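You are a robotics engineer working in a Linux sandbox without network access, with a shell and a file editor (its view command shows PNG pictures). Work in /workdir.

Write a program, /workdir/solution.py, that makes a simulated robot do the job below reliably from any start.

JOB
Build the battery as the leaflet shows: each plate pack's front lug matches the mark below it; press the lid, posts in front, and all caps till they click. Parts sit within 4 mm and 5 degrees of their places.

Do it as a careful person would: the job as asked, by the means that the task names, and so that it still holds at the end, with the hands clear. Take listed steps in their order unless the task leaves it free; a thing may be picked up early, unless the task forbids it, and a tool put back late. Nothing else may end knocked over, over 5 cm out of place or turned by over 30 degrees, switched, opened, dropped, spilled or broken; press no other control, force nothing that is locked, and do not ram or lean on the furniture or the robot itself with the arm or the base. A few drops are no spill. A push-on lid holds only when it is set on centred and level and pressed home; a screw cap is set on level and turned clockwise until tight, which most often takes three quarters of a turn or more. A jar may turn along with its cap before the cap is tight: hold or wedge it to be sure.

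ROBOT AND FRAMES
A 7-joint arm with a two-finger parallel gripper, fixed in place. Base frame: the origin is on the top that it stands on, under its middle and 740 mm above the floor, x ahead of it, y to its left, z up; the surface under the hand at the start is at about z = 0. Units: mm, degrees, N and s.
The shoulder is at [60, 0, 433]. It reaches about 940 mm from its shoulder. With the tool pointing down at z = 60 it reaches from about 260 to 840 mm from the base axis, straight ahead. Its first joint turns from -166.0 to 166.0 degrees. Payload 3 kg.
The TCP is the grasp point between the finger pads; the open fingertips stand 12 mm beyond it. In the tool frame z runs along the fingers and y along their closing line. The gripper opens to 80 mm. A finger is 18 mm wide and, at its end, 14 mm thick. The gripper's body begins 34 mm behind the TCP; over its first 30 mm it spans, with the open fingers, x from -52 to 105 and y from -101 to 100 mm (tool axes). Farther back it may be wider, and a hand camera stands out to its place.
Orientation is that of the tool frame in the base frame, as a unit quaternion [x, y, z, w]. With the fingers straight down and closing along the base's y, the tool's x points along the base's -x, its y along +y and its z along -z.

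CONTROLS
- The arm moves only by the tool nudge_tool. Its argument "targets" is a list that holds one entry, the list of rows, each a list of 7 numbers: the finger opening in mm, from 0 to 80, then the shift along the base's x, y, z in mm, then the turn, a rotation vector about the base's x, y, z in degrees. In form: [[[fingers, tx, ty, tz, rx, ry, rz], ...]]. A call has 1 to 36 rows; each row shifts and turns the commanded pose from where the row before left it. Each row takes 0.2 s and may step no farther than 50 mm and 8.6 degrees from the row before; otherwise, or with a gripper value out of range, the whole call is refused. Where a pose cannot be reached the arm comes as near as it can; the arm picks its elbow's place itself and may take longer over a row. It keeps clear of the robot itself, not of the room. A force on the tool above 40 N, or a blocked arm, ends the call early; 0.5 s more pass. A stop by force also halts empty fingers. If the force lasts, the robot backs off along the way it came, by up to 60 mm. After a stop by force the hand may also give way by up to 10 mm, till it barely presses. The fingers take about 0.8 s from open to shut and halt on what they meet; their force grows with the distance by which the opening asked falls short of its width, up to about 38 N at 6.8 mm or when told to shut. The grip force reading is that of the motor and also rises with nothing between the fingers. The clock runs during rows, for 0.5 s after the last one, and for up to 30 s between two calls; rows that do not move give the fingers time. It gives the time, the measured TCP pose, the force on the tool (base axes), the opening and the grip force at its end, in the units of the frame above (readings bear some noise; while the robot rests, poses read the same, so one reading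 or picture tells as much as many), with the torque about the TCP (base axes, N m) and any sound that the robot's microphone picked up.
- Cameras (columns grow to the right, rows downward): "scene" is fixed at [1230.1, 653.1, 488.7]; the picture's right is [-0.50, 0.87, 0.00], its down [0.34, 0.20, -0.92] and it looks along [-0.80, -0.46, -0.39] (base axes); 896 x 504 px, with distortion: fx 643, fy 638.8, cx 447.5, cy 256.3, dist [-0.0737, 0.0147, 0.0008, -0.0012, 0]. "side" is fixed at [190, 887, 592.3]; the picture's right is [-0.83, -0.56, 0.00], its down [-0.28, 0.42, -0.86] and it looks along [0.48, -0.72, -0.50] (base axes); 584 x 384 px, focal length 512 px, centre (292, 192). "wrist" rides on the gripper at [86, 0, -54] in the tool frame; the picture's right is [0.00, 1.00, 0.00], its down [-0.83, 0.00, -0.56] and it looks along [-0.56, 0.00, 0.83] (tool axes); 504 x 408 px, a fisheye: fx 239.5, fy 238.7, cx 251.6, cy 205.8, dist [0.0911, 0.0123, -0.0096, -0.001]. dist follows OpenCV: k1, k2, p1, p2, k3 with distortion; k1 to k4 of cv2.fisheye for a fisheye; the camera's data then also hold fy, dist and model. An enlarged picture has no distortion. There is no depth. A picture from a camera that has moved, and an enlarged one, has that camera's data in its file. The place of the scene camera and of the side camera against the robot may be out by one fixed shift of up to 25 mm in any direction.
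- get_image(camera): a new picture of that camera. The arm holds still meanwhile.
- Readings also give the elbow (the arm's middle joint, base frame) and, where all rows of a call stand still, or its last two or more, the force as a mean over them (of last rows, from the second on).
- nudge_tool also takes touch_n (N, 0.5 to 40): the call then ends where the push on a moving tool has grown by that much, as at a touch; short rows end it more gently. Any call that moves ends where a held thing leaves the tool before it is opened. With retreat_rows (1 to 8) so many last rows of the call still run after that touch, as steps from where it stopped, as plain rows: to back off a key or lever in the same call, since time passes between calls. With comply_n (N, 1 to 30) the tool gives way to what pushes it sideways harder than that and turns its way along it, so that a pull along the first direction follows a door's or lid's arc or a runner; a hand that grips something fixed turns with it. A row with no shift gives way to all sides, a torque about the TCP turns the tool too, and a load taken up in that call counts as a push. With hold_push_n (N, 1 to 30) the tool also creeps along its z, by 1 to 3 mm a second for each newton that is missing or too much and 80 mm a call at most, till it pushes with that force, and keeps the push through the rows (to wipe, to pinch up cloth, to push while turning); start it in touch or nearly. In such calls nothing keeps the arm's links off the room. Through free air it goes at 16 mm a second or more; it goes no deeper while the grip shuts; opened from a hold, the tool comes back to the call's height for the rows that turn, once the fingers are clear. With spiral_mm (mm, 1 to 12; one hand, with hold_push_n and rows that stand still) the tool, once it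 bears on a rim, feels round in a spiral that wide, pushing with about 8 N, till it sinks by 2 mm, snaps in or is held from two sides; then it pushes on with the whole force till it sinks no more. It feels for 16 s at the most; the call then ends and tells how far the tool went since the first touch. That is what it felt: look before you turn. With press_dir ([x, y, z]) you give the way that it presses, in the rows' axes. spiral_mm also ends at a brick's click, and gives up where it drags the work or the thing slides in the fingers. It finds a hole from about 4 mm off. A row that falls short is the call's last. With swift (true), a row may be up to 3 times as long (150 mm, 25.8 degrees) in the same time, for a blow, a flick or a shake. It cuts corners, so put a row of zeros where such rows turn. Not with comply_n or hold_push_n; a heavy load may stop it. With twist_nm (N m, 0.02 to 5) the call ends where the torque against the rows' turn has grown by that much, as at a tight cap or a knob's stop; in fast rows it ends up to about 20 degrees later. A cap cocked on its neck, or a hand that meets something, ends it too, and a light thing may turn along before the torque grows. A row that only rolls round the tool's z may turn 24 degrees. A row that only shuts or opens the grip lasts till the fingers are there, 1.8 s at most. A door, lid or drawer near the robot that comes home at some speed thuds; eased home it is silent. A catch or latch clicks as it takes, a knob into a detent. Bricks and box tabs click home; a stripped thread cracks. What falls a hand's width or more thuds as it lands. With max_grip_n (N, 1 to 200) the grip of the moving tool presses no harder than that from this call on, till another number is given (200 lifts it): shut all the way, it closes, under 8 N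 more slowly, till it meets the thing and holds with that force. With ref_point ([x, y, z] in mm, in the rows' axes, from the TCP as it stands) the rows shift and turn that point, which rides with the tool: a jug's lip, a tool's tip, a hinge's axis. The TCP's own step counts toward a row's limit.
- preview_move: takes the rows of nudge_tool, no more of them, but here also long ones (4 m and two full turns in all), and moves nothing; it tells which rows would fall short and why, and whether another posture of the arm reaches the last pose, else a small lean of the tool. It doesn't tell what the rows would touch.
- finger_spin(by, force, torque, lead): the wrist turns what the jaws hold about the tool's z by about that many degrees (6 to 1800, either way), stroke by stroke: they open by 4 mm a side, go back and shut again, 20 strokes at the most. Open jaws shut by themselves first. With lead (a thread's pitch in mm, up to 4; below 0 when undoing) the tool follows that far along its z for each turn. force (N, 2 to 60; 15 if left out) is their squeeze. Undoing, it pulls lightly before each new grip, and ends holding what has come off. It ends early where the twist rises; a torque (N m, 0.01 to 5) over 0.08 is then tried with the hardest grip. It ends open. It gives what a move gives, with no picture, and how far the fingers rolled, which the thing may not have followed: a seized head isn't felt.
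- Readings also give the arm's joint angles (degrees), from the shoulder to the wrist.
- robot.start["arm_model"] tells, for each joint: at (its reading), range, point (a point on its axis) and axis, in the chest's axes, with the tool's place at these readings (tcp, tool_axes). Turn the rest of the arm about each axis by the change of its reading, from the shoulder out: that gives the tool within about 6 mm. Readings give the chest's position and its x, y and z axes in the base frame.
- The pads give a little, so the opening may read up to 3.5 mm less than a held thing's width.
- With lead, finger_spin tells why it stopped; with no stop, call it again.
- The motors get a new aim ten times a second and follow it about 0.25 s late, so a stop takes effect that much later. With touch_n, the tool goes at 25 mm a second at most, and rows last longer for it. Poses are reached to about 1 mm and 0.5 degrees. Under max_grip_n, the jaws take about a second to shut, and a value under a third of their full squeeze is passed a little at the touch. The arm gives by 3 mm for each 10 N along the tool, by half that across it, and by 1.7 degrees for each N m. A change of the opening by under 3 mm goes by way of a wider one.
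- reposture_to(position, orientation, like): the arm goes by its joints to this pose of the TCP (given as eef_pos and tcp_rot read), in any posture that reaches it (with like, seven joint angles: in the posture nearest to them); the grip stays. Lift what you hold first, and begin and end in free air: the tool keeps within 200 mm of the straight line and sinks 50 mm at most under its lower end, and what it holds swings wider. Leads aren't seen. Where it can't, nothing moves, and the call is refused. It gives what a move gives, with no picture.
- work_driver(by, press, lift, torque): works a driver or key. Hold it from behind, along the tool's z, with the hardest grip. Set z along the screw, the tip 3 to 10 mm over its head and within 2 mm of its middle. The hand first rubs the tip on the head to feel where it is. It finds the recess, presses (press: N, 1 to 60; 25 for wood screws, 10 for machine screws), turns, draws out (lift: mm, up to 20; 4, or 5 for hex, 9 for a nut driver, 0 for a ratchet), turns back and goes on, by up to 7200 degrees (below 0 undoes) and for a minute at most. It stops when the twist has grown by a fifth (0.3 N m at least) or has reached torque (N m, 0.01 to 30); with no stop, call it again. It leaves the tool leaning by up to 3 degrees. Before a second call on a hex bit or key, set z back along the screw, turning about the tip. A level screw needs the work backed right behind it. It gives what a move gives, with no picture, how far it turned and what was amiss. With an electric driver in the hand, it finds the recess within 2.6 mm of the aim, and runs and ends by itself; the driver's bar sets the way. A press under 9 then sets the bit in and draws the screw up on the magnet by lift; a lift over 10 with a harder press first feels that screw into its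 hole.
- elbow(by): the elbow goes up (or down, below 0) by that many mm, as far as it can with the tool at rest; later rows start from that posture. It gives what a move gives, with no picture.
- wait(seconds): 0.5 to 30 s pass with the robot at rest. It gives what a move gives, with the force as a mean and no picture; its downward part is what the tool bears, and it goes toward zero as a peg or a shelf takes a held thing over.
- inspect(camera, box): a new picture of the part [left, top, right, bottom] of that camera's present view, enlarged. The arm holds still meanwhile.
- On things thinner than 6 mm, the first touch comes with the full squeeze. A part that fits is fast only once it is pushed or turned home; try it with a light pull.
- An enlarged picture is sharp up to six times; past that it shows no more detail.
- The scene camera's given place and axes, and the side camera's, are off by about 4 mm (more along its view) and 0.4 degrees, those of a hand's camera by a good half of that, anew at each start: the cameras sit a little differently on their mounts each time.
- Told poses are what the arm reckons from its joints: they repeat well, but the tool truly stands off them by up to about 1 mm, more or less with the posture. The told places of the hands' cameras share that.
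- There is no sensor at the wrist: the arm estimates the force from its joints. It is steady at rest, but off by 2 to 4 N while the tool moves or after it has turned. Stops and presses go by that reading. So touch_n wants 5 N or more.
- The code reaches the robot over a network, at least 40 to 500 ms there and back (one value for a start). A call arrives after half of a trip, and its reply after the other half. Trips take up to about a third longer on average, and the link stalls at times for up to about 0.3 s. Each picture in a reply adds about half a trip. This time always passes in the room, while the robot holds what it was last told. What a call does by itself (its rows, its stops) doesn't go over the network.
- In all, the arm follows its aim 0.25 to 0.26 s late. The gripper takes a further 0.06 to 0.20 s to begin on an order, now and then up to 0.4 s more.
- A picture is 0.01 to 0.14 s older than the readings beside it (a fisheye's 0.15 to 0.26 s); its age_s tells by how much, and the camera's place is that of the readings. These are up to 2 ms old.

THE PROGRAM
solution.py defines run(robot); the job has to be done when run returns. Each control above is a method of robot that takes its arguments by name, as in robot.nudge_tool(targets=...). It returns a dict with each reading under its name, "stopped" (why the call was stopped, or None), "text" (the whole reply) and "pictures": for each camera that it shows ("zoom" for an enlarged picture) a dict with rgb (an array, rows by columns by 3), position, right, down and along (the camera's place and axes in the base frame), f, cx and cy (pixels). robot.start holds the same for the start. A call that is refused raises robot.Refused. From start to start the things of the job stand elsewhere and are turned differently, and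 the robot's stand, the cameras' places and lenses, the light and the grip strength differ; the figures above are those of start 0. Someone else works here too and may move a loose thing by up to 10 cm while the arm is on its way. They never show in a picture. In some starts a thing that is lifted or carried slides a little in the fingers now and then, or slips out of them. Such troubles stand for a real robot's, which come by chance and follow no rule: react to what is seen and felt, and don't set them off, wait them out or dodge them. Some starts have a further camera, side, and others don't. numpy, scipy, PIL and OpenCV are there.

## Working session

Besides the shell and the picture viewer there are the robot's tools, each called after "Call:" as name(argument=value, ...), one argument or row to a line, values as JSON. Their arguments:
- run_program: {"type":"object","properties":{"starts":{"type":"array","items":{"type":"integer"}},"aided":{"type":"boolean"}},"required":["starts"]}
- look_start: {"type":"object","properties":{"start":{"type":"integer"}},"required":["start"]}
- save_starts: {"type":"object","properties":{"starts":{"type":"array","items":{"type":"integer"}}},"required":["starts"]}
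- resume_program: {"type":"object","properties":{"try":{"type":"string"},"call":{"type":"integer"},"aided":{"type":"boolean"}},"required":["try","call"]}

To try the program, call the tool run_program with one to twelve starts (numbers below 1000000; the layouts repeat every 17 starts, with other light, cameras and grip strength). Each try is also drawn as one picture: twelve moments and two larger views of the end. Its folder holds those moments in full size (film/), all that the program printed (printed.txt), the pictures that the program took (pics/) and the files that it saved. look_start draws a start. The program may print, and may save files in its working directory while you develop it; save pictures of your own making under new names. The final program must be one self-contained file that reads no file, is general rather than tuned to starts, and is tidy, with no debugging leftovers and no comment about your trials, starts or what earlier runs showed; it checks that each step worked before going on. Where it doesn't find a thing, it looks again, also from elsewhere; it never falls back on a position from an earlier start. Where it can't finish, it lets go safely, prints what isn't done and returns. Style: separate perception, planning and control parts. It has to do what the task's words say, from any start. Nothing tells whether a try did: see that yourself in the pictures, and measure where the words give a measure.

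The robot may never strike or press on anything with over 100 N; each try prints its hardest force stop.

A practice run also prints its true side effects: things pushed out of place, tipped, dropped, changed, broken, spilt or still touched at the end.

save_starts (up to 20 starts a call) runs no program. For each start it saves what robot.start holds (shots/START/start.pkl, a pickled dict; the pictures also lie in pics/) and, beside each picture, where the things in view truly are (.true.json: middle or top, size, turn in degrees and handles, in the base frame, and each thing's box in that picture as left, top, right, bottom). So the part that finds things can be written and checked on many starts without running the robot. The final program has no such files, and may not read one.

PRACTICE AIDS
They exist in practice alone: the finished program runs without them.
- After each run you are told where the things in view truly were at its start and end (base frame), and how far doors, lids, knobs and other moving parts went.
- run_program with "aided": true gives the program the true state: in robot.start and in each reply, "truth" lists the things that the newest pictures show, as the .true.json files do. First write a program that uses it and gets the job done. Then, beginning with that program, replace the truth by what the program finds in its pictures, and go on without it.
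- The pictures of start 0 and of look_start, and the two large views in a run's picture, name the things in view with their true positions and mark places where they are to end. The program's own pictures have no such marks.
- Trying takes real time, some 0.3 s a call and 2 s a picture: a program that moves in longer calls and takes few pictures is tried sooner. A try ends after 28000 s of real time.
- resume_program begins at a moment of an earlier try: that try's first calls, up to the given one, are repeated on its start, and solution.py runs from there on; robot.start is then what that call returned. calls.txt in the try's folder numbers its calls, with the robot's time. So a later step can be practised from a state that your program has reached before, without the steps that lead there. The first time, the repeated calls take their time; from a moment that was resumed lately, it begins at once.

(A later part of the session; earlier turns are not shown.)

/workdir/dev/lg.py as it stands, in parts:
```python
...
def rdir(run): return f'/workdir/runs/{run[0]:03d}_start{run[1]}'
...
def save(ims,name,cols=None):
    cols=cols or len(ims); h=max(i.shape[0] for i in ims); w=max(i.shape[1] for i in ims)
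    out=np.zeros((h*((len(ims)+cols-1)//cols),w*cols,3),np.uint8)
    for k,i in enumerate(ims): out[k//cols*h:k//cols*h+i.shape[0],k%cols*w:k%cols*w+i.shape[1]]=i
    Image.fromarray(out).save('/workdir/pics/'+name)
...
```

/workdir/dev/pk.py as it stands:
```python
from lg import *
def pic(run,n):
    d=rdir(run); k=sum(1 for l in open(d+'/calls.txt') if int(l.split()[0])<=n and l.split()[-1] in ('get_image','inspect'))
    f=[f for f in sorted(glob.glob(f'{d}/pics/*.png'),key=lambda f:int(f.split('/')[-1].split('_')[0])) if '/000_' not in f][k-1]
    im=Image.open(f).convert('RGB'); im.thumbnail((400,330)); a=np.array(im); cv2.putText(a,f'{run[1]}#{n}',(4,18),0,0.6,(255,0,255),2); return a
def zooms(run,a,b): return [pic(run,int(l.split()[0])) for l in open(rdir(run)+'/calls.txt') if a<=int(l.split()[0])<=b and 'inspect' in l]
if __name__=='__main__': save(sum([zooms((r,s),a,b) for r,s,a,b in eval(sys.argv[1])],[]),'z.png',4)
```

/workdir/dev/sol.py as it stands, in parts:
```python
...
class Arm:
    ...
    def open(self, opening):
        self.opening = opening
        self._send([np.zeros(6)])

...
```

Call:
run_program(
  starts=[83,84,85,86,88,92,93,95,96,98],
)

```text
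start 83: the program ran to its end; ended at 623 s after 317 calls; force stops 0; side effects: none; picture: runs/039_start83/film.png
truly, at the start (base frame, mm): plate pack middle [215.0, 345.0, 57.0], turned 0.0 degrees; plate pack middle [265.0, 345.0, 57.0], turned 0.0 degrees; plate pack middle [315.0, 345.0, 57.0], turned 0.0 degrees; plate pack middle [665.0, 345.0, 57.0], turned 180.0 degrees; plate pack middle [715.0, 345.0, 57.0], turned 180.0 degrees; plate pack middle [765.0, 345.0, 57.0], turned 180.0 degrees; battery lid middle [375.0, 102.0, 22.0], turned 8.0 degrees; vent cap middle [715.0, 190.0, 21.0], turned 0.0 degrees; vent cap middle [755.0, 190.0, 21.0], turned 0.0 degrees; vent cap middle [795.0, 190.0, 21.0], turned 0.0 degrees; vent cap middle [715.0, 230.0, 21.0], turned 0.0 degrees; vent cap middle [755.0, 230.0, 21.0], turned 0.0 degrees; vent cap middle [795.0, 230.0, 21.0], turned 0.0 degrees; plus post cap middle [535.0, 81.0, 10.0], turned 20.0 degrees; battery case middle [490.0, 245.0, 52.0], turned 0.0 degrees
truly, at the end (base frame, mm): plate pack middle [527.0, 245.0, 62.0], turned 0.0 degrees; plate pack middle [478.0, 244.0, 62.0], turned 0.0 degrees; plate pack middle [430.0, 244.0, 62.0], turned 0.0 degrees; plate pack middle [455.0, 244.0, 62.0], turned -180.0 degrees; plate pack middle [503.0, 245.0, 62.0], turned -180.0 degrees; plate pack middle [551.0, 245.0, 62.0], turned -180.0 degrees; battery lid middle [491.0, 245.0, 111.0], turned 0.0 degrees; vent cap middle [454.0, 245.0, 136.0], turned 16.0 degrees; vent cap middle [503.0, 245.0, 136.0], turned 15.0 degrees; vent cap middle [552.0, 245.0, 136.0], turned 16.0 degrees; vent cap middle [429.0, 245.0, 136.0], turned 16.0 degrees; vent cap middle [478.0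, 245.0, 136.0], turned 16.0 degrees; vent cap middle [527.0, 245.0, 136.0], turned 16.0 degrees; plus post cap middle [433.0, 212.0, 129.0], turned -71.0 degrees; battery case middle [490.0, 245.0, 52.0], turned 0.0 degrees; leaflet middle [499.0, 554.0, 133.0], turned -10.0 degrees

start 84: the program ran to its end; ended at 525 s after 313 calls; force stops 0; side effects: none; picture: runs/039_start84/film.png
truly, at the start (base frame, mm): plate pack middle [215.0, 345.0, 57.0], turned 0.0 degrees; plate pack middle [265.0, 345.0, 57.0], turned 0.0 degrees; plate pack middle [315.0, 345.0, 57.0], turned 0.0 degrees; plate pack middle [665.0, 345.0, 57.0], turned 180.0 degrees; plate pack middle [715.0, 345.0, 57.0], turned 180.0 degrees; plate pack middle [765.0, 345.0, 57.0], turned 180.0 degrees; battery lid middle [395.0, 82.0, 22.0], turned 100.0 degrees; vent cap middle [715.0, 190.0, 21.0], turned 0.0 degrees; vent cap middle [755.0, 190.0, 21.0], turned 0.0 degrees; vent cap middle [795.0, 190.0, 21.0], turned 0.0 degrees; vent cap middle [715.0, 230.0, 21.0], turned 0.0 degrees; vent cap middle [755.0, 230.0, 21.0], turned 0.0 degrees; vent cap middle [795.0, 230.0, 21.0], turned 0.0 degrees; plus post cap middle [579.0, 123.0, 10.0], turned -3.0 degrees
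truly, at the end (base frame, mm): plate pack middle [527.0, 245.0, 62.0], turned 0.0 degrees; plate pack middle [479.0, 245.0, 62.0], turned 0.0 degrees; plate pack middle [429.0, 245.0, 62.0], turned 0.0 degrees; plate pack middle [454.0, 245.0, 62.0], turned 180.0 degrees; plate pack middle [503.0, 244.0, 62.0], turned 180.0 degrees; plate pack middle [552.0, 245.0, 62.0], turned 180.0 degrees; battery lid middle [491.0, 245.0, 112.0], turned 0.0 degrees; vent cap middle [454.0, 245.0, 136.0], turned 15.0 degrees; vent cap middle [503.0, 245.0, 136.0], turned 15.0 degrees; vent cap middle [552.0, 245.0, 136.0], turned 16.0 degrees; vent cap middle [430.0, 245.0, 136.0], turned 15.0 degrees; vent cap middle [479.0, 245.0, 136.0], turned 16.0 degrees; vent cap middle [528.0, 245.0, 136.0], turned 15.0 degrees; plus post cap middle [433.0, 212.0, 129.0], turned 117.0 degrees; battery case middle [491.0, 245.0, 52.0], turned 0.0 degrees

start 85: the program ran to its end; ended at 526 s after 329 calls; force stops 0; side effects: none; picture: runs/039_start85/film.png
truly, at the start (base frame, mm): plate pack middle [835.0, 105.0, 57.0], turned 180.0 degrees; plate pack middle [785.0, 105.0, 57.0], turned 180.0 degrees; plate pack middle [735.0, 105.0, 57.0], turned 180.0 degrees; plate pack middle [385.0, 105.0, 57.0], turned 0.0 degrees; plate pack middle [335.0, 105.0, 57.0], turned 0.0 degrees; plate pack middle [285.0, 105.0, 57.0], turned 0.0 degrees; battery lid middle [665.0, 380.0, 22.0], turned 87.0 degrees; vent cap middle [335.0, 260.0, 21.0], turned 180.0 degrees; vent cap middle [295.0, 260.0, 21.0], turned 180.0 degrees; vent cap middle [255.0, 260.0, 21.0], turned 180.0 degrees; vent cap middle [335.0, 220.0, 21.0], turned 180.0 degrees; vent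 cap middle [295.0, 220.0, 21.0], turned 180.0 degrees; vent cap middle [255.0, 220.0, 21.0], turned 180.0 degrees; plus post cap middle [493.0, 359.0, 10.0], turned 172.0 degrees; battery case middle [560.0, 205.0, 52.0], turned 180.0 degrees
truly, at the end (base frame, mm): plate pack middle [621.0, 205.0, 62.0], turned 180.0 degrees; plate pack middle [572.0, 205.0, 62.0], turned -180.0 degrees; plate pack middle [524.0, 205.0, 62.0], turned -180.0 degrees; plate pack middle [500.0, 205.0, 62.0], turned 0.0 degrees; plate pack middle [549.0, 205.0, 62.0], turned 0.0 degrees; plate pack middle [597.0, 205.0, 62.0], turned 0.0 degrees; battery lid middle [560.0, 206.0, 112.0], turned -180.0 degrees; vent cap middle [524.0, 205.0, 136.0], turned 165.0 degrees; vent cap middle [573.0, 206.0, 136.0], turned 165.0 degrees; vent cap middle [622.0, 206.0, 136.0], turned 150.0 degrees; vent cap middle [499.0, 205.0, 136.0], turned 165.0 degrees; vent cap middle [548.0, 205.0, 136.0], turned 165.0 degrees; vent cap middle [597.0, 206.0, 136.0], turned 165.0 degrees; plus post cap middle [618.0, 239.0, 129.0], turned -158.0 degrees; battery case middle [560.0, 205.0, 52.0], turned -180.0 degrees; leaflet middle [471.0, -106.0, 133.0], turned 167.0 degrees

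start 86: the program ran to its end; ended at 543 s after 321 calls; force stops 0; side effects: none; picture: runs/039_start86/film.png
truly, at the start (base frame, mm): plate pack middle [835.0, 105.0, 57.0], turned 180.0 degrees; plate pack middle [785.0, 105.0, 57.0], turned 180.0 degrees; plate pack middle [735.0, 105.0, 57.0], turned 180.0 degrees; plate pack middle [385.0, 105.0, 57.0], turned 0.0 degrees; plate pack middle [335.0, 105.0, 57.0], turned 0.0 degrees; plate pack middle [285.0, 105.0, 57.0], turned 0.0 degrees; battery lid middle [781.0, 306.0, 22.0], turned 149.0 degrees; vent cap middle [335.0, 260.0, 21.0], turned 180.0 degrees; vent cap middle [295.0, 260.0, 21.0], turned 180.0 degrees; vent cap middle [255.0, 260.0, 21.0], turned 180.0 degrees; vent cap middle [335.0, 220.0, 21.0], turned 180.0 degrees; vent cap middle [295.0, 220.0, 21.0], turned 180.0 degrees; vent cap middle [255.0, 220.0, 21.0], turned 180.0 degrees; plus post cap middle [417.0, 209.0, 10.0], turned -171.0 degrees; battery case middle [560.0, 205.0, 52.0], turned 180.0 degrees
truly, at the end (base frame, mm): plate pack middle [622.0, 205.0, 62.0], turned 180.0 degrees; plate pack middle [572.0, 205.0, 62.0], turned 180.0 degrees; plate pack middle [524.0, 205.0, 62.0], turned -180.0 degrees; plate pack middle [500.0, 206.0, 62.0], turned 0.0 degrees; plate pack middle [549.0, 205.0, 62.0], turned 0.0 degrees; plate pack middle [597.0, 205.0, 62.0], turned 0.0 degrees; battery lid middle [561.0, 205.0, 111.0], turned 180.0 degrees; vent cap middle [524.0, 205.0, 136.0], turned 165.0 degrees; vent cap middle [573.0, 205.0, 136.0], turned 165.0 degrees; vent cap middle [622.0, 205.0, 136.0], turned 150.0 degrees; vent cap middle [499.0, 205.0, 136.0], turned 165.0 degrees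; vent cap middle [548.0, 205.0, 136.0], turned 165.0 degrees; vent cap middle [597.0, 205.0, 136.0], turned 165.0 degrees; plus post cap middle [619.0, 238.0, 129.0], turned -80.0 degrees; battery case middle [560.0, 205.0, 52.0], turned 180.0 degrees; leaflet middle [661.0, -141.0, 133.0], turned -174.0 degrees

start 88: the program ran to its end; ended at 556 s after 325 calls; force stops 0; side effects: none; picture: runs/039_start88/film.png
truly, at the start (base frame, mm): plate pack middle [835.0, 105.0, 57.0], turned 180.0 degrees; plate pack middle [785.0, 105.0, 57.0], turned 180.0 degrees; plate pack middle [735.0, 105.0, 57.0], turned 180.0 degrees; plate pack middle [385.0, 105.0, 57.0], turned 0.0 degrees; plate pack middle [335.0, 105.0, 57.0], turned 0.0 degrees; plate pack middle [285.0, 105.0, 57.0], turned 0.0 degrees; battery lid middle [788.0, 374.0, 22.0], turned 76.0 degrees; vent cap middle [335.0, 260.0, 21.0], turned 180.0 degrees; vent cap middle [295.0, 260.0, 21.0], turned 180.0 degrees; vent cap middle [255.0, 260.0, 21.0], turned 180.0 degrees; vent cap middle [335.0, 220.0, 21.0], turned 180.0 degrees; vent cap middle [295.0, 220.0, 21.0], turned 180.0 degrees; vent cap middle [255.0, 220.0, 21.0], turned 180.0 degrees; plus post cap middle [482.0, 341.0, 10.0], turned 147.0 degrees
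truly, at the end (base frame, mm): plate pack middle [621.0, 205.0, 62.0], turned 180.0 degrees; plate pack middle [573.0, 205.0, 62.0], turned -180.0 degrees; plate pack middle [524.0, 206.0, 62.0], turned 180.0 degrees; plate pack middle [500.0, 205.0, 62.0], turned 0.0 degrees; plate pack middle [548.0, 206.0, 62.0], turned 0.0 degrees; plate pack middle [597.0, 205.0, 62.0], turned 0.0 degrees; battery lid middle [561.0, 205.0, 111.0], turned -180.0 degrees; vent cap middle [524.0, 205.0, 136.0], turned 165.0 degrees; vent cap middle [573.0, 205.0, 136.0], turned 165.0 degrees; vent cap middle [622.0, 206.0, 136.0], turned 150.0 degrees; vent cap middle [500.0, 205.0, 136.0], turned 165.0 degrees; vent cap middle [549.0, 205.0, 136.0], turned 165.0 degrees; vent cap middle [598.0, 206.0, 136.0], turned 165.0 degrees; plus post cap middle [619.0, 239.0, 129.0], turned -63.0 degrees; battery case middle [560.0, 205.0, 52.0], turned -180.0 degrees; leaflet middle [647.0, -148.0, 133.0], turned 178.0 degrees

start 92: the program ran to its end; ended at 541 s after 324 calls; force stops 0; side effects: none; picture: runs/039_start92/film.png
truly, at the start (base frame, mm): plate pack middle [630.0, -481.0, 57.0], turned 135.0 degrees; plate pack middle [594.0, -445.0, 57.0], turned 135.0 degrees; plate pack middle [559.0, -410.0, 57.0], turned 135.0 degrees; plate pack middle [311.0, -163.0, 57.0], turned -45.0 degrees; plate pack middle [276.0, -127.0, 57.0], turned -45.0 degrees; plate pack middle [240.0, -92.0, 57.0], turned -45.0 degrees; battery lid middle [837.0, -302.0, 22.0], turned -59.0 degrees; vent cap middle [385.0, -18.0, 21.0], turned 135.0 degrees; vent cap middle [357.0, 11.0, 21.0], turned 135.0 degrees; vent cap middle [329.0, 39.0, 21.0],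 turned 135.0 degrees; vent cap middle [357.0, -46.0, 21.0], turned 135.0 degrees; vent cap middle [329.0, -18.0, 21.0], turned 135.0 degrees; vent cap middle [301.0, 11.0, 21.0], turned 135.0 degrees; plus post cap middle [523.0, -110.0, 10.0], turned 145.0 degrees
truly, at the end (base frame, mm): plate pack middle [549.0, -259.0, 62.0], turned 135.0 degrees; plate pack middle [514.0, -224.0, 62.0], turned 135.0 degrees; plate pack middle [480.0, -189.0, 62.0], turned 135.0 degrees; plate pack middle [463.0, -172.0, 62.0], turned -45.0 degrees; plate pack middle [498.0, -207.0, 62.0], turned -45.0 degrees; plate pack middle [532.0, -242.0, 62.0], turned -45.0 degrees; battery lid middle [506.0, -216.0, 111.0], turned 135.0 degrees; vent cap middle [480.0, -190.0, 136.0], turned 120.0 degrees; vent cap middle [515.0, -224.0, 136.0], turned 120.0 degrees; vent cap middle [549.0, -259.0, 136.0], turned 105.0 degrees; vent cap middle [463.0, -172.0, 136.0], turned 135.0 degrees; vent cap middle [498.0, -207.0, 136.0], turned 120.0 degrees; vent cap middle [532.0, -242.0, 136.0], turned 120.0 degrees; plus post cap middle [571.0, -233.0, 129.0], turned -20.0 degrees; battery case middle [506.0, -216.0, 52.0], turned 135.0 degrees; leaflet middle [384.0, -487.0, 133.0], turned 133.0 degrees

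start 93: the program ran to its end; ended at 600 s after 325 calls; force stops 0; side effects: none; picture: runs/039_start93/film.png
truly, at the start (base frame, mm): plate pack middle [835.0, 105.0, 57.0], turned 180.0 degrees; plate pack middle [785.0, 105.0, 57.0], turned 180.0 degrees; plate pack middle [735.0, 105.0, 57.0], turned 180.0 degrees; plate pack middle [385.0, 105.0, 57.0], turned 0.0 degrees; plate pack middle [335.0, 105.0, 57.0], turned 0.0 degrees; plate pack middle [285.0, 105.0, 57.0], turned 0.0 degrees; battery lid middle [762.0, 355.0, 22.0], turned 116.0 degrees; vent cap middle [335.0, 260.0, 21.0], turned 180.0 degrees; vent cap middle [295.0, 260.0, 21.0], turned 180.0 degrees; vent cap middle [255.0, 260.0, 21.0], turned 180.0 degrees; vent cap middle [335.0, 220.0, 21.0], turned 180.0 degrees; vent cap middle [295.0, 220.0, 21.0], turned 180.0 degrees; vent cap middle [255.0, 220.0, 21.0], turned 180.0 degrees; plus post cap middle [426.0, 213.0, 10.0], turned 30.0 degrees
truly, at the end (base frame, mm): plate pack middle [621.0, 205.0, 62.0], turned -180.0 degrees; plate pack middle [573.0, 205.0, 62.0], turned -180.0 degrees; plate pack middle [524.0, 205.0, 62.0], turned 180.0 degrees; plate pack middle [500.0, 205.0, 62.0], turned 0.0 degrees; plate pack middle [548.0, 205.0, 62.0], turned 0.0 degrees; plate pack middle [598.0, 205.0, 62.0], turned 0.0 degrees; battery lid middle [561.0, 205.0, 111.0], turned -180.0 degrees; vent cap middle [524.0, 205.0, 136.0], turned 165.0 degrees; vent cap middle [573.0, 205.0, 136.0], turned 165.0 degrees; vent cap middle [622.0, 206.0, 136.0], turned 150.0 degrees; vent cap middle [499.0, 205.0, 136.0], turned 165.0 degrees; vent cap middle [548.0, 205.0, 136.0], turned 165.0 degrees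; vent cap middle [597.0, 206.0, 136.0], turned 165.0 degrees; plus post cap middle [619.0, 239.0, 129.0], turned 120.0 degrees; battery case middle [560.0, 205.0, 52.0], turned 180.0 degrees; leaflet middle [540.0, -146.0, 133.0], turned -177.0 degrees

start 95: the program ran to its end; ended at 557 s after 314 calls; force stops 0; side effects: none; picture: runs/039_start95/film.png
truly, at the start (base frame, mm): plate pack middle [5.0, -785.0, 57.0], turned 90.0 degrees; plate pack middle [5.0, -735.0, 57.0], turned 90.0 degrees; plate pack middle [5.0, -685.0, 57.0], turned 90.0 degrees; plate pack middle [5.0, -335.0, 57.0], turned -90.0 degrees; plate pack middle [5.0, -285.0, 57.0], turned -90.0 degrees; plate pack middle [5.0, -235.0, 57.0], turned -90.0 degrees; battery lid middle [153.0, -803.0, 22.0], turned 11.0 degrees; vent cap middle [160.0, -285.0, 21.0], turned 90.0 degrees; vent cap middle [160.0, -245.0, 21.0], turned 90.0 degrees; vent cap middle [160.0, -205.0, 21.0], turned 90.0 degrees; vent cap middle [120.0, -285.0, 21.0], turned 90.0 degrees; vent cap middle [120.0, -245.0, 21.0], turned 90.0 degrees; vent cap middle [120.0, -205.0, 21.0], turned 90.0 degrees; plus post cap middle [241.0, -529.0, 10.0], turned 86.0 degrees
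truly, at the end (base frame, mm): plate pack middle [105.0, -572.0, 62.0], turned 90.0 degrees; plate pack middle [104.0, -522.0, 62.0], turned 90.0 degrees; plate pack middle [104.0, -474.0, 62.0], turned 90.0 degrees; plate pack middle [104.0, -450.0, 62.0], turned -90.0 degrees; plate pack middle [105.0, -498.0, 62.0], turned -90.0 degrees; plate pack middle [105.0, -546.0, 62.0], turned -90.0 degrees; battery lid middle [105.0, -510.0, 112.0], turned 90.0 degrees; vent cap middle [105.0, -474.0, 136.0], turned 76.0 degrees; vent cap middle [105.0, -523.0, 136.0], turned 60.0 degrees; vent cap middle [105.0, -572.0, 136.0], turned 31.0 degrees; vent cap middle [105.0, -449.0, 136.0], turned 75.0 degrees; vent cap middle [105.0, -498.0, 136.0], turned 60.0 degrees; vent cap middle [105.0, -547.0, 136.0], turned 45.0 degrees; plus post cap middle [138.0, -568.0, 129.0], turned -93.0 degrees; battery case middle [105.0, -510.0, 52.0], turned 90.0 degrees; leaflet middle [-211.0, -631.0, 133.0], turned 82.0 degrees

start 96: the program ran to its end; ended at 630 s after 341 calls; force stops 0; side effects: none; picture: runs/039_start96/film.png
truly, at the start (base frame, mm): plate pack middle [105.0, -785.0, 57.0], turned 90.0 degrees; plate pack middle [105.0, -735.0, 57.0], turned 90.0 degrees; plate pack middle [105.0, -685.0, 57.0], turned 90.0 degrees; plate pack middle [105.0, -335.0, 57.0], turned -90.0 degrees; plate pack middle [105.0, -285.0, 57.0], turned -90.0 degrees; plate pack middle [105.0, -235.0, 57.0], turned -90.0 degrees; battery lid middle [274.0, -716.0, 22.0], turned 90.0 degrees; vent cap middle [260.0, -285.0, 21.0], turned 90.0 degrees; vent cap middle [260.0, -245.0, 21.0], turned 90.0 degrees; vent cap middle [260.0, -205.0,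 21.0], turned 90.0 degrees; vent cap middle [220.0, -285.0, 21.0], turned 90.0 degrees; vent cap middle [220.0, -245.0, 21.0], turned 90.0 degrees; vent cap middle [220.0, -205.0, 21.0], turned 90.0 degrees; plus post cap middle [330.0, -458.0, 10.0], turned -21.0 degrees; battery case middle [205.0, -510.0, 52.0], turned 90.0 degrees
truly, at the end (base frame, mm): plate pack middle [205.0, -571.0, 62.0], turned 90.0 degrees; plate pack middle [205.0, -522.0, 62.0], turned 90.0 degrees; plate pack middle [204.0, -474.0, 62.0], turned 90.0 degrees; plate pack middle [205.0, -449.0, 62.0], turned -90.0 degrees; plate pack middle [205.0, -499.0, 62.0], turned -90.0 degrees; plate pack middle [205.0, -547.0, 62.0], turned -90.0 degrees; battery lid middle [205.0, -511.0, 111.0], turned 90.0 degrees; vent cap middle [205.0, -474.0, 136.0], turned 90.0 degrees; vent cap middle [205.0, -523.0, 136.0], turned 75.0 degrees; vent cap middle [205.0, -572.0, 136.0], turned 45.0 degrees; vent cap middle [205.0, -449.0, 136.0], turned 90.0 degrees; vent cap middle [205.0, -498.0, 136.0], turned 90.0 degrees; vent cap middle [205.0, -547.0, 136.0], turned 60.0 degrees; plus post cap middle [238.0, -569.0, 129.0], turned -30.0 degrees; battery case middle [205.0, -511.0, 52.0], turned 90.0 degrees; leaflet middle [-99.0, -557.0, 133.0], turned 80.0 degrees

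start 98: the program ran to its end; ended at 905 s after 446 calls; force stops 0; side effects: none; picture: runs/039_start98/film.png
truly, at the start (base frame, mm): plate pack middle [799.0, 382.0, 57.0], turned -135.0 degrees; plate pack middle [764.0, 346.0, 57.0], turned -135.0 degrees; plate pack middle [728.0, 311.0, 57.0], turned -135.0 degrees; plate pack middle [481.0, 64.0, 57.0], turned 45.0 degrees; plate pack middle [445.0, 28.0, 57.0], turned 45.0 degrees; plate pack middle [410.0, -7.0, 57.0], turned 45.0 degrees; battery lid middle [686.0, 564.0, 22.0], turned -127.0 degrees; vent cap middle [336.0, 138.0, 21.0], turned -135.0 degrees; vent cap middle [308.0, 110.0, 21.0], turned -135.0 degrees; vent cap middle [279.0, 81.0, 21.0], turned -135.0 degrees; vent cap middle [364.0, 110.0, 21.0], turned -135.0 degrees; vent cap middle [336.0, 81.0, 21.0], turned -135.0 degrees; vent cap middle [308.0, 53.0, 21.0], turned -135.0 degrees; plus post cap middle [413.0, 377.0, 10.0], turned 179.0 degrees; leaflet middle [729.0, -33.0, 133.0], turned -133.0 degrees; battery case middle [534.0, 258.0, 52.0], turned -135.0 degrees
truly, at the end (base frame, mm): plate pack middle [578.0, 302.0, 62.0], turned -135.0 degrees; plate pack middle [542.0, 267.0, 62.0], turned -135.0 degrees; plate pack middle [508.0, 233.0, 62.0], turned -135.0 degrees; plate pack middle [491.0, 216.0, 62.0], turned 45.0 degrees; plate pack middle [525.0, 250.0, 62.0], turned 45.0 degrees; plate pack middle [560.0, 285.0, 62.0], turned 45.0 degrees; battery lid middle [534.0, 258.0, 111.0], turned -135.0 degrees; vent cap middle [508.0, 232.0, 136.0], turned -150.0 degrees; vent cap middle [526.0, 250.0, 136.0], turned -151.0 degrees; vent cap middle [560.0, 285.0, 136.0], turned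 -135.0 degrees; vent cap middle [491.0, 215.0, 136.0], turned -135.0 degrees; vent cap middle [577.0, 302.0, 136.0], turned -19.0 degrees; vent cap middle [543.0, 267.0, 136.0], turned -135.0 degrees; plus post cap middle [552.0, 323.0, 129.0], turned 89.0 degrees; battery case middle [534.0, 258.0, 52.0], turned -135.0 degrees; leaflet middle [729.0, -33.0, 133.0], turned -133.0 degrees
```

```bash
cd /workdir && for d in runs/039_start*; do echo "$(basename $d): $(cat $d/printed.txt | wc -c) bytes; $(grep -c get_image $d/calls.txt) wide; $(grep -c inspect $d/calls.txt) zooms; $(grep -c preview $d/calls.txt) previews"; done
```

```text
039_start83: 0 bytes; 10 wide; 56 zooms; 14 previews
039_start84: 0 bytes; 10 wide; 56 zooms; 14 previews
039_start85: 0 bytes; 15 wide; 56 zooms; 14 previews
039_start86: 0 bytes; 10 wide; 56 zooms; 14 previews
039_start88: 0 bytes; 10 wide; 56 zooms; 14 previews
039_start92: 0 bytes; 10 wide; 56 zooms; 14 previews
039_start93: 0 bytes; 10 wide; 56 zooms; 14 previews
039_start95: 0 bytes; 10 wide; 56 zooms; 14 previews
039_start96: 0 bytes; 16 wide; 61 zooms; 15 previews
039_start98: 0 bytes; 28 wide; 81 zooms; 18 previews
```

```bash
cd /workdir; for s in 85 96 98; do grep -E "inspect|preview|get_im" runs/039_start$s/calls.txt | awk '{printf "%s%s ",$1,substr($4,1,1)}' | cut -c1-$([ $s = 85 ] && echo 90 || echo 700); done; cd dev; cat > t15.py <<'E'
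from pk import *
ims=[]
for run in ((39,96),(39,98)):
    C=[(int(l.split()[0]),l.split()[-1]) for l in open(rdir(run)+'/calls.txt') if l.split()[-1] in ('get_image','inspect')]
    for (a,x),(b,y) in zip(C,C[1:]):
        if a>30 and x!=y: ims.append(pic(run,a if x=='inspect' else b))
ims=[cv2.resize(a,None,fx=.7,fy=.7,interpolation=cv2.INTER_AREA) for a in ims]
save(ims,'z.png',4)
E
python3 t15.py
```

```text
1g 2g 3g 6g 7i 9i 11i 13i 15g 17g 19g 21g 23g 25g 27g 29g 31g 34g 37g 38p 41i 43i 49i 56p 
1g 2g 3g 6g 7i 9i 11i 13i 15g 17g 19g 21g 23g 25g 26p 28i 30i 36i 43p 45i 47i 53i 60p 62i 64i 70i 79i 81i 82p 84i 86i 92i 99p 101i 103i 109i 116p 118i 120i 126i 135i 137i 138p 141i 143i 149i 163i 165i 166p 168i 170i 176i 183p 185i 187i 193i 204p 206i 208i 214i 223p 225i 227i 233i 242p 244i 246i 252i 262p 264i 266i 272i 284i 286i 287p 290i 292i 296g 298g 300g 302g 304g 306g 308i 311i 314i 315p 318i 320i 326i 339i 341i 
1g 2g 3g 6g 7i 9i 11i 13i 16g 18g 20g 22g 24g 26g 28i 31i 34i 35p 38i 40i 46i 54p 56i 58i 64i 71p 73i 75i 81i 90i 93i 94p 97i 99i 105i 112p 114i 116i 122i 129p 131i 133i 139i 148i 151i 152p 154i 156i 161g 163g 165g 167g 169g 171g 173i 175i 178i 180i 182i 184i 185p 187i 189i 195i 210i 212i 213p 215i 217i 228g 230g 232g 234g 236g 238g 240i 242i 245i 246p 249i 251i 257i 267p 269i 271i 277i 284p 286i 288i 294i 303p 305i 307i 313i 323p 325i 327i 333i 343p 354g 356g 358g 360g 362g 364g 366i 368i 370i 371p 373i 375i 383i 392i 394i 396i 397p 399i 401i 407i 418i 420i 421p 423i 425i 432i 444i 446i 
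```

View /workdir/pics/z.png

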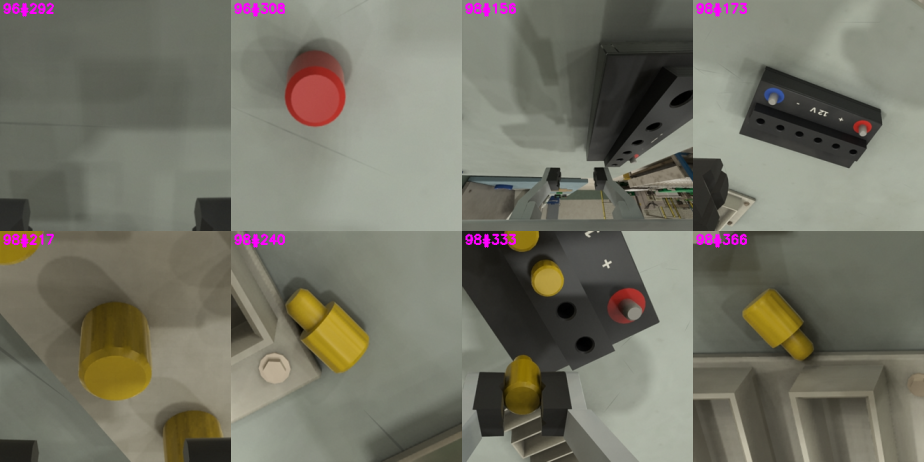

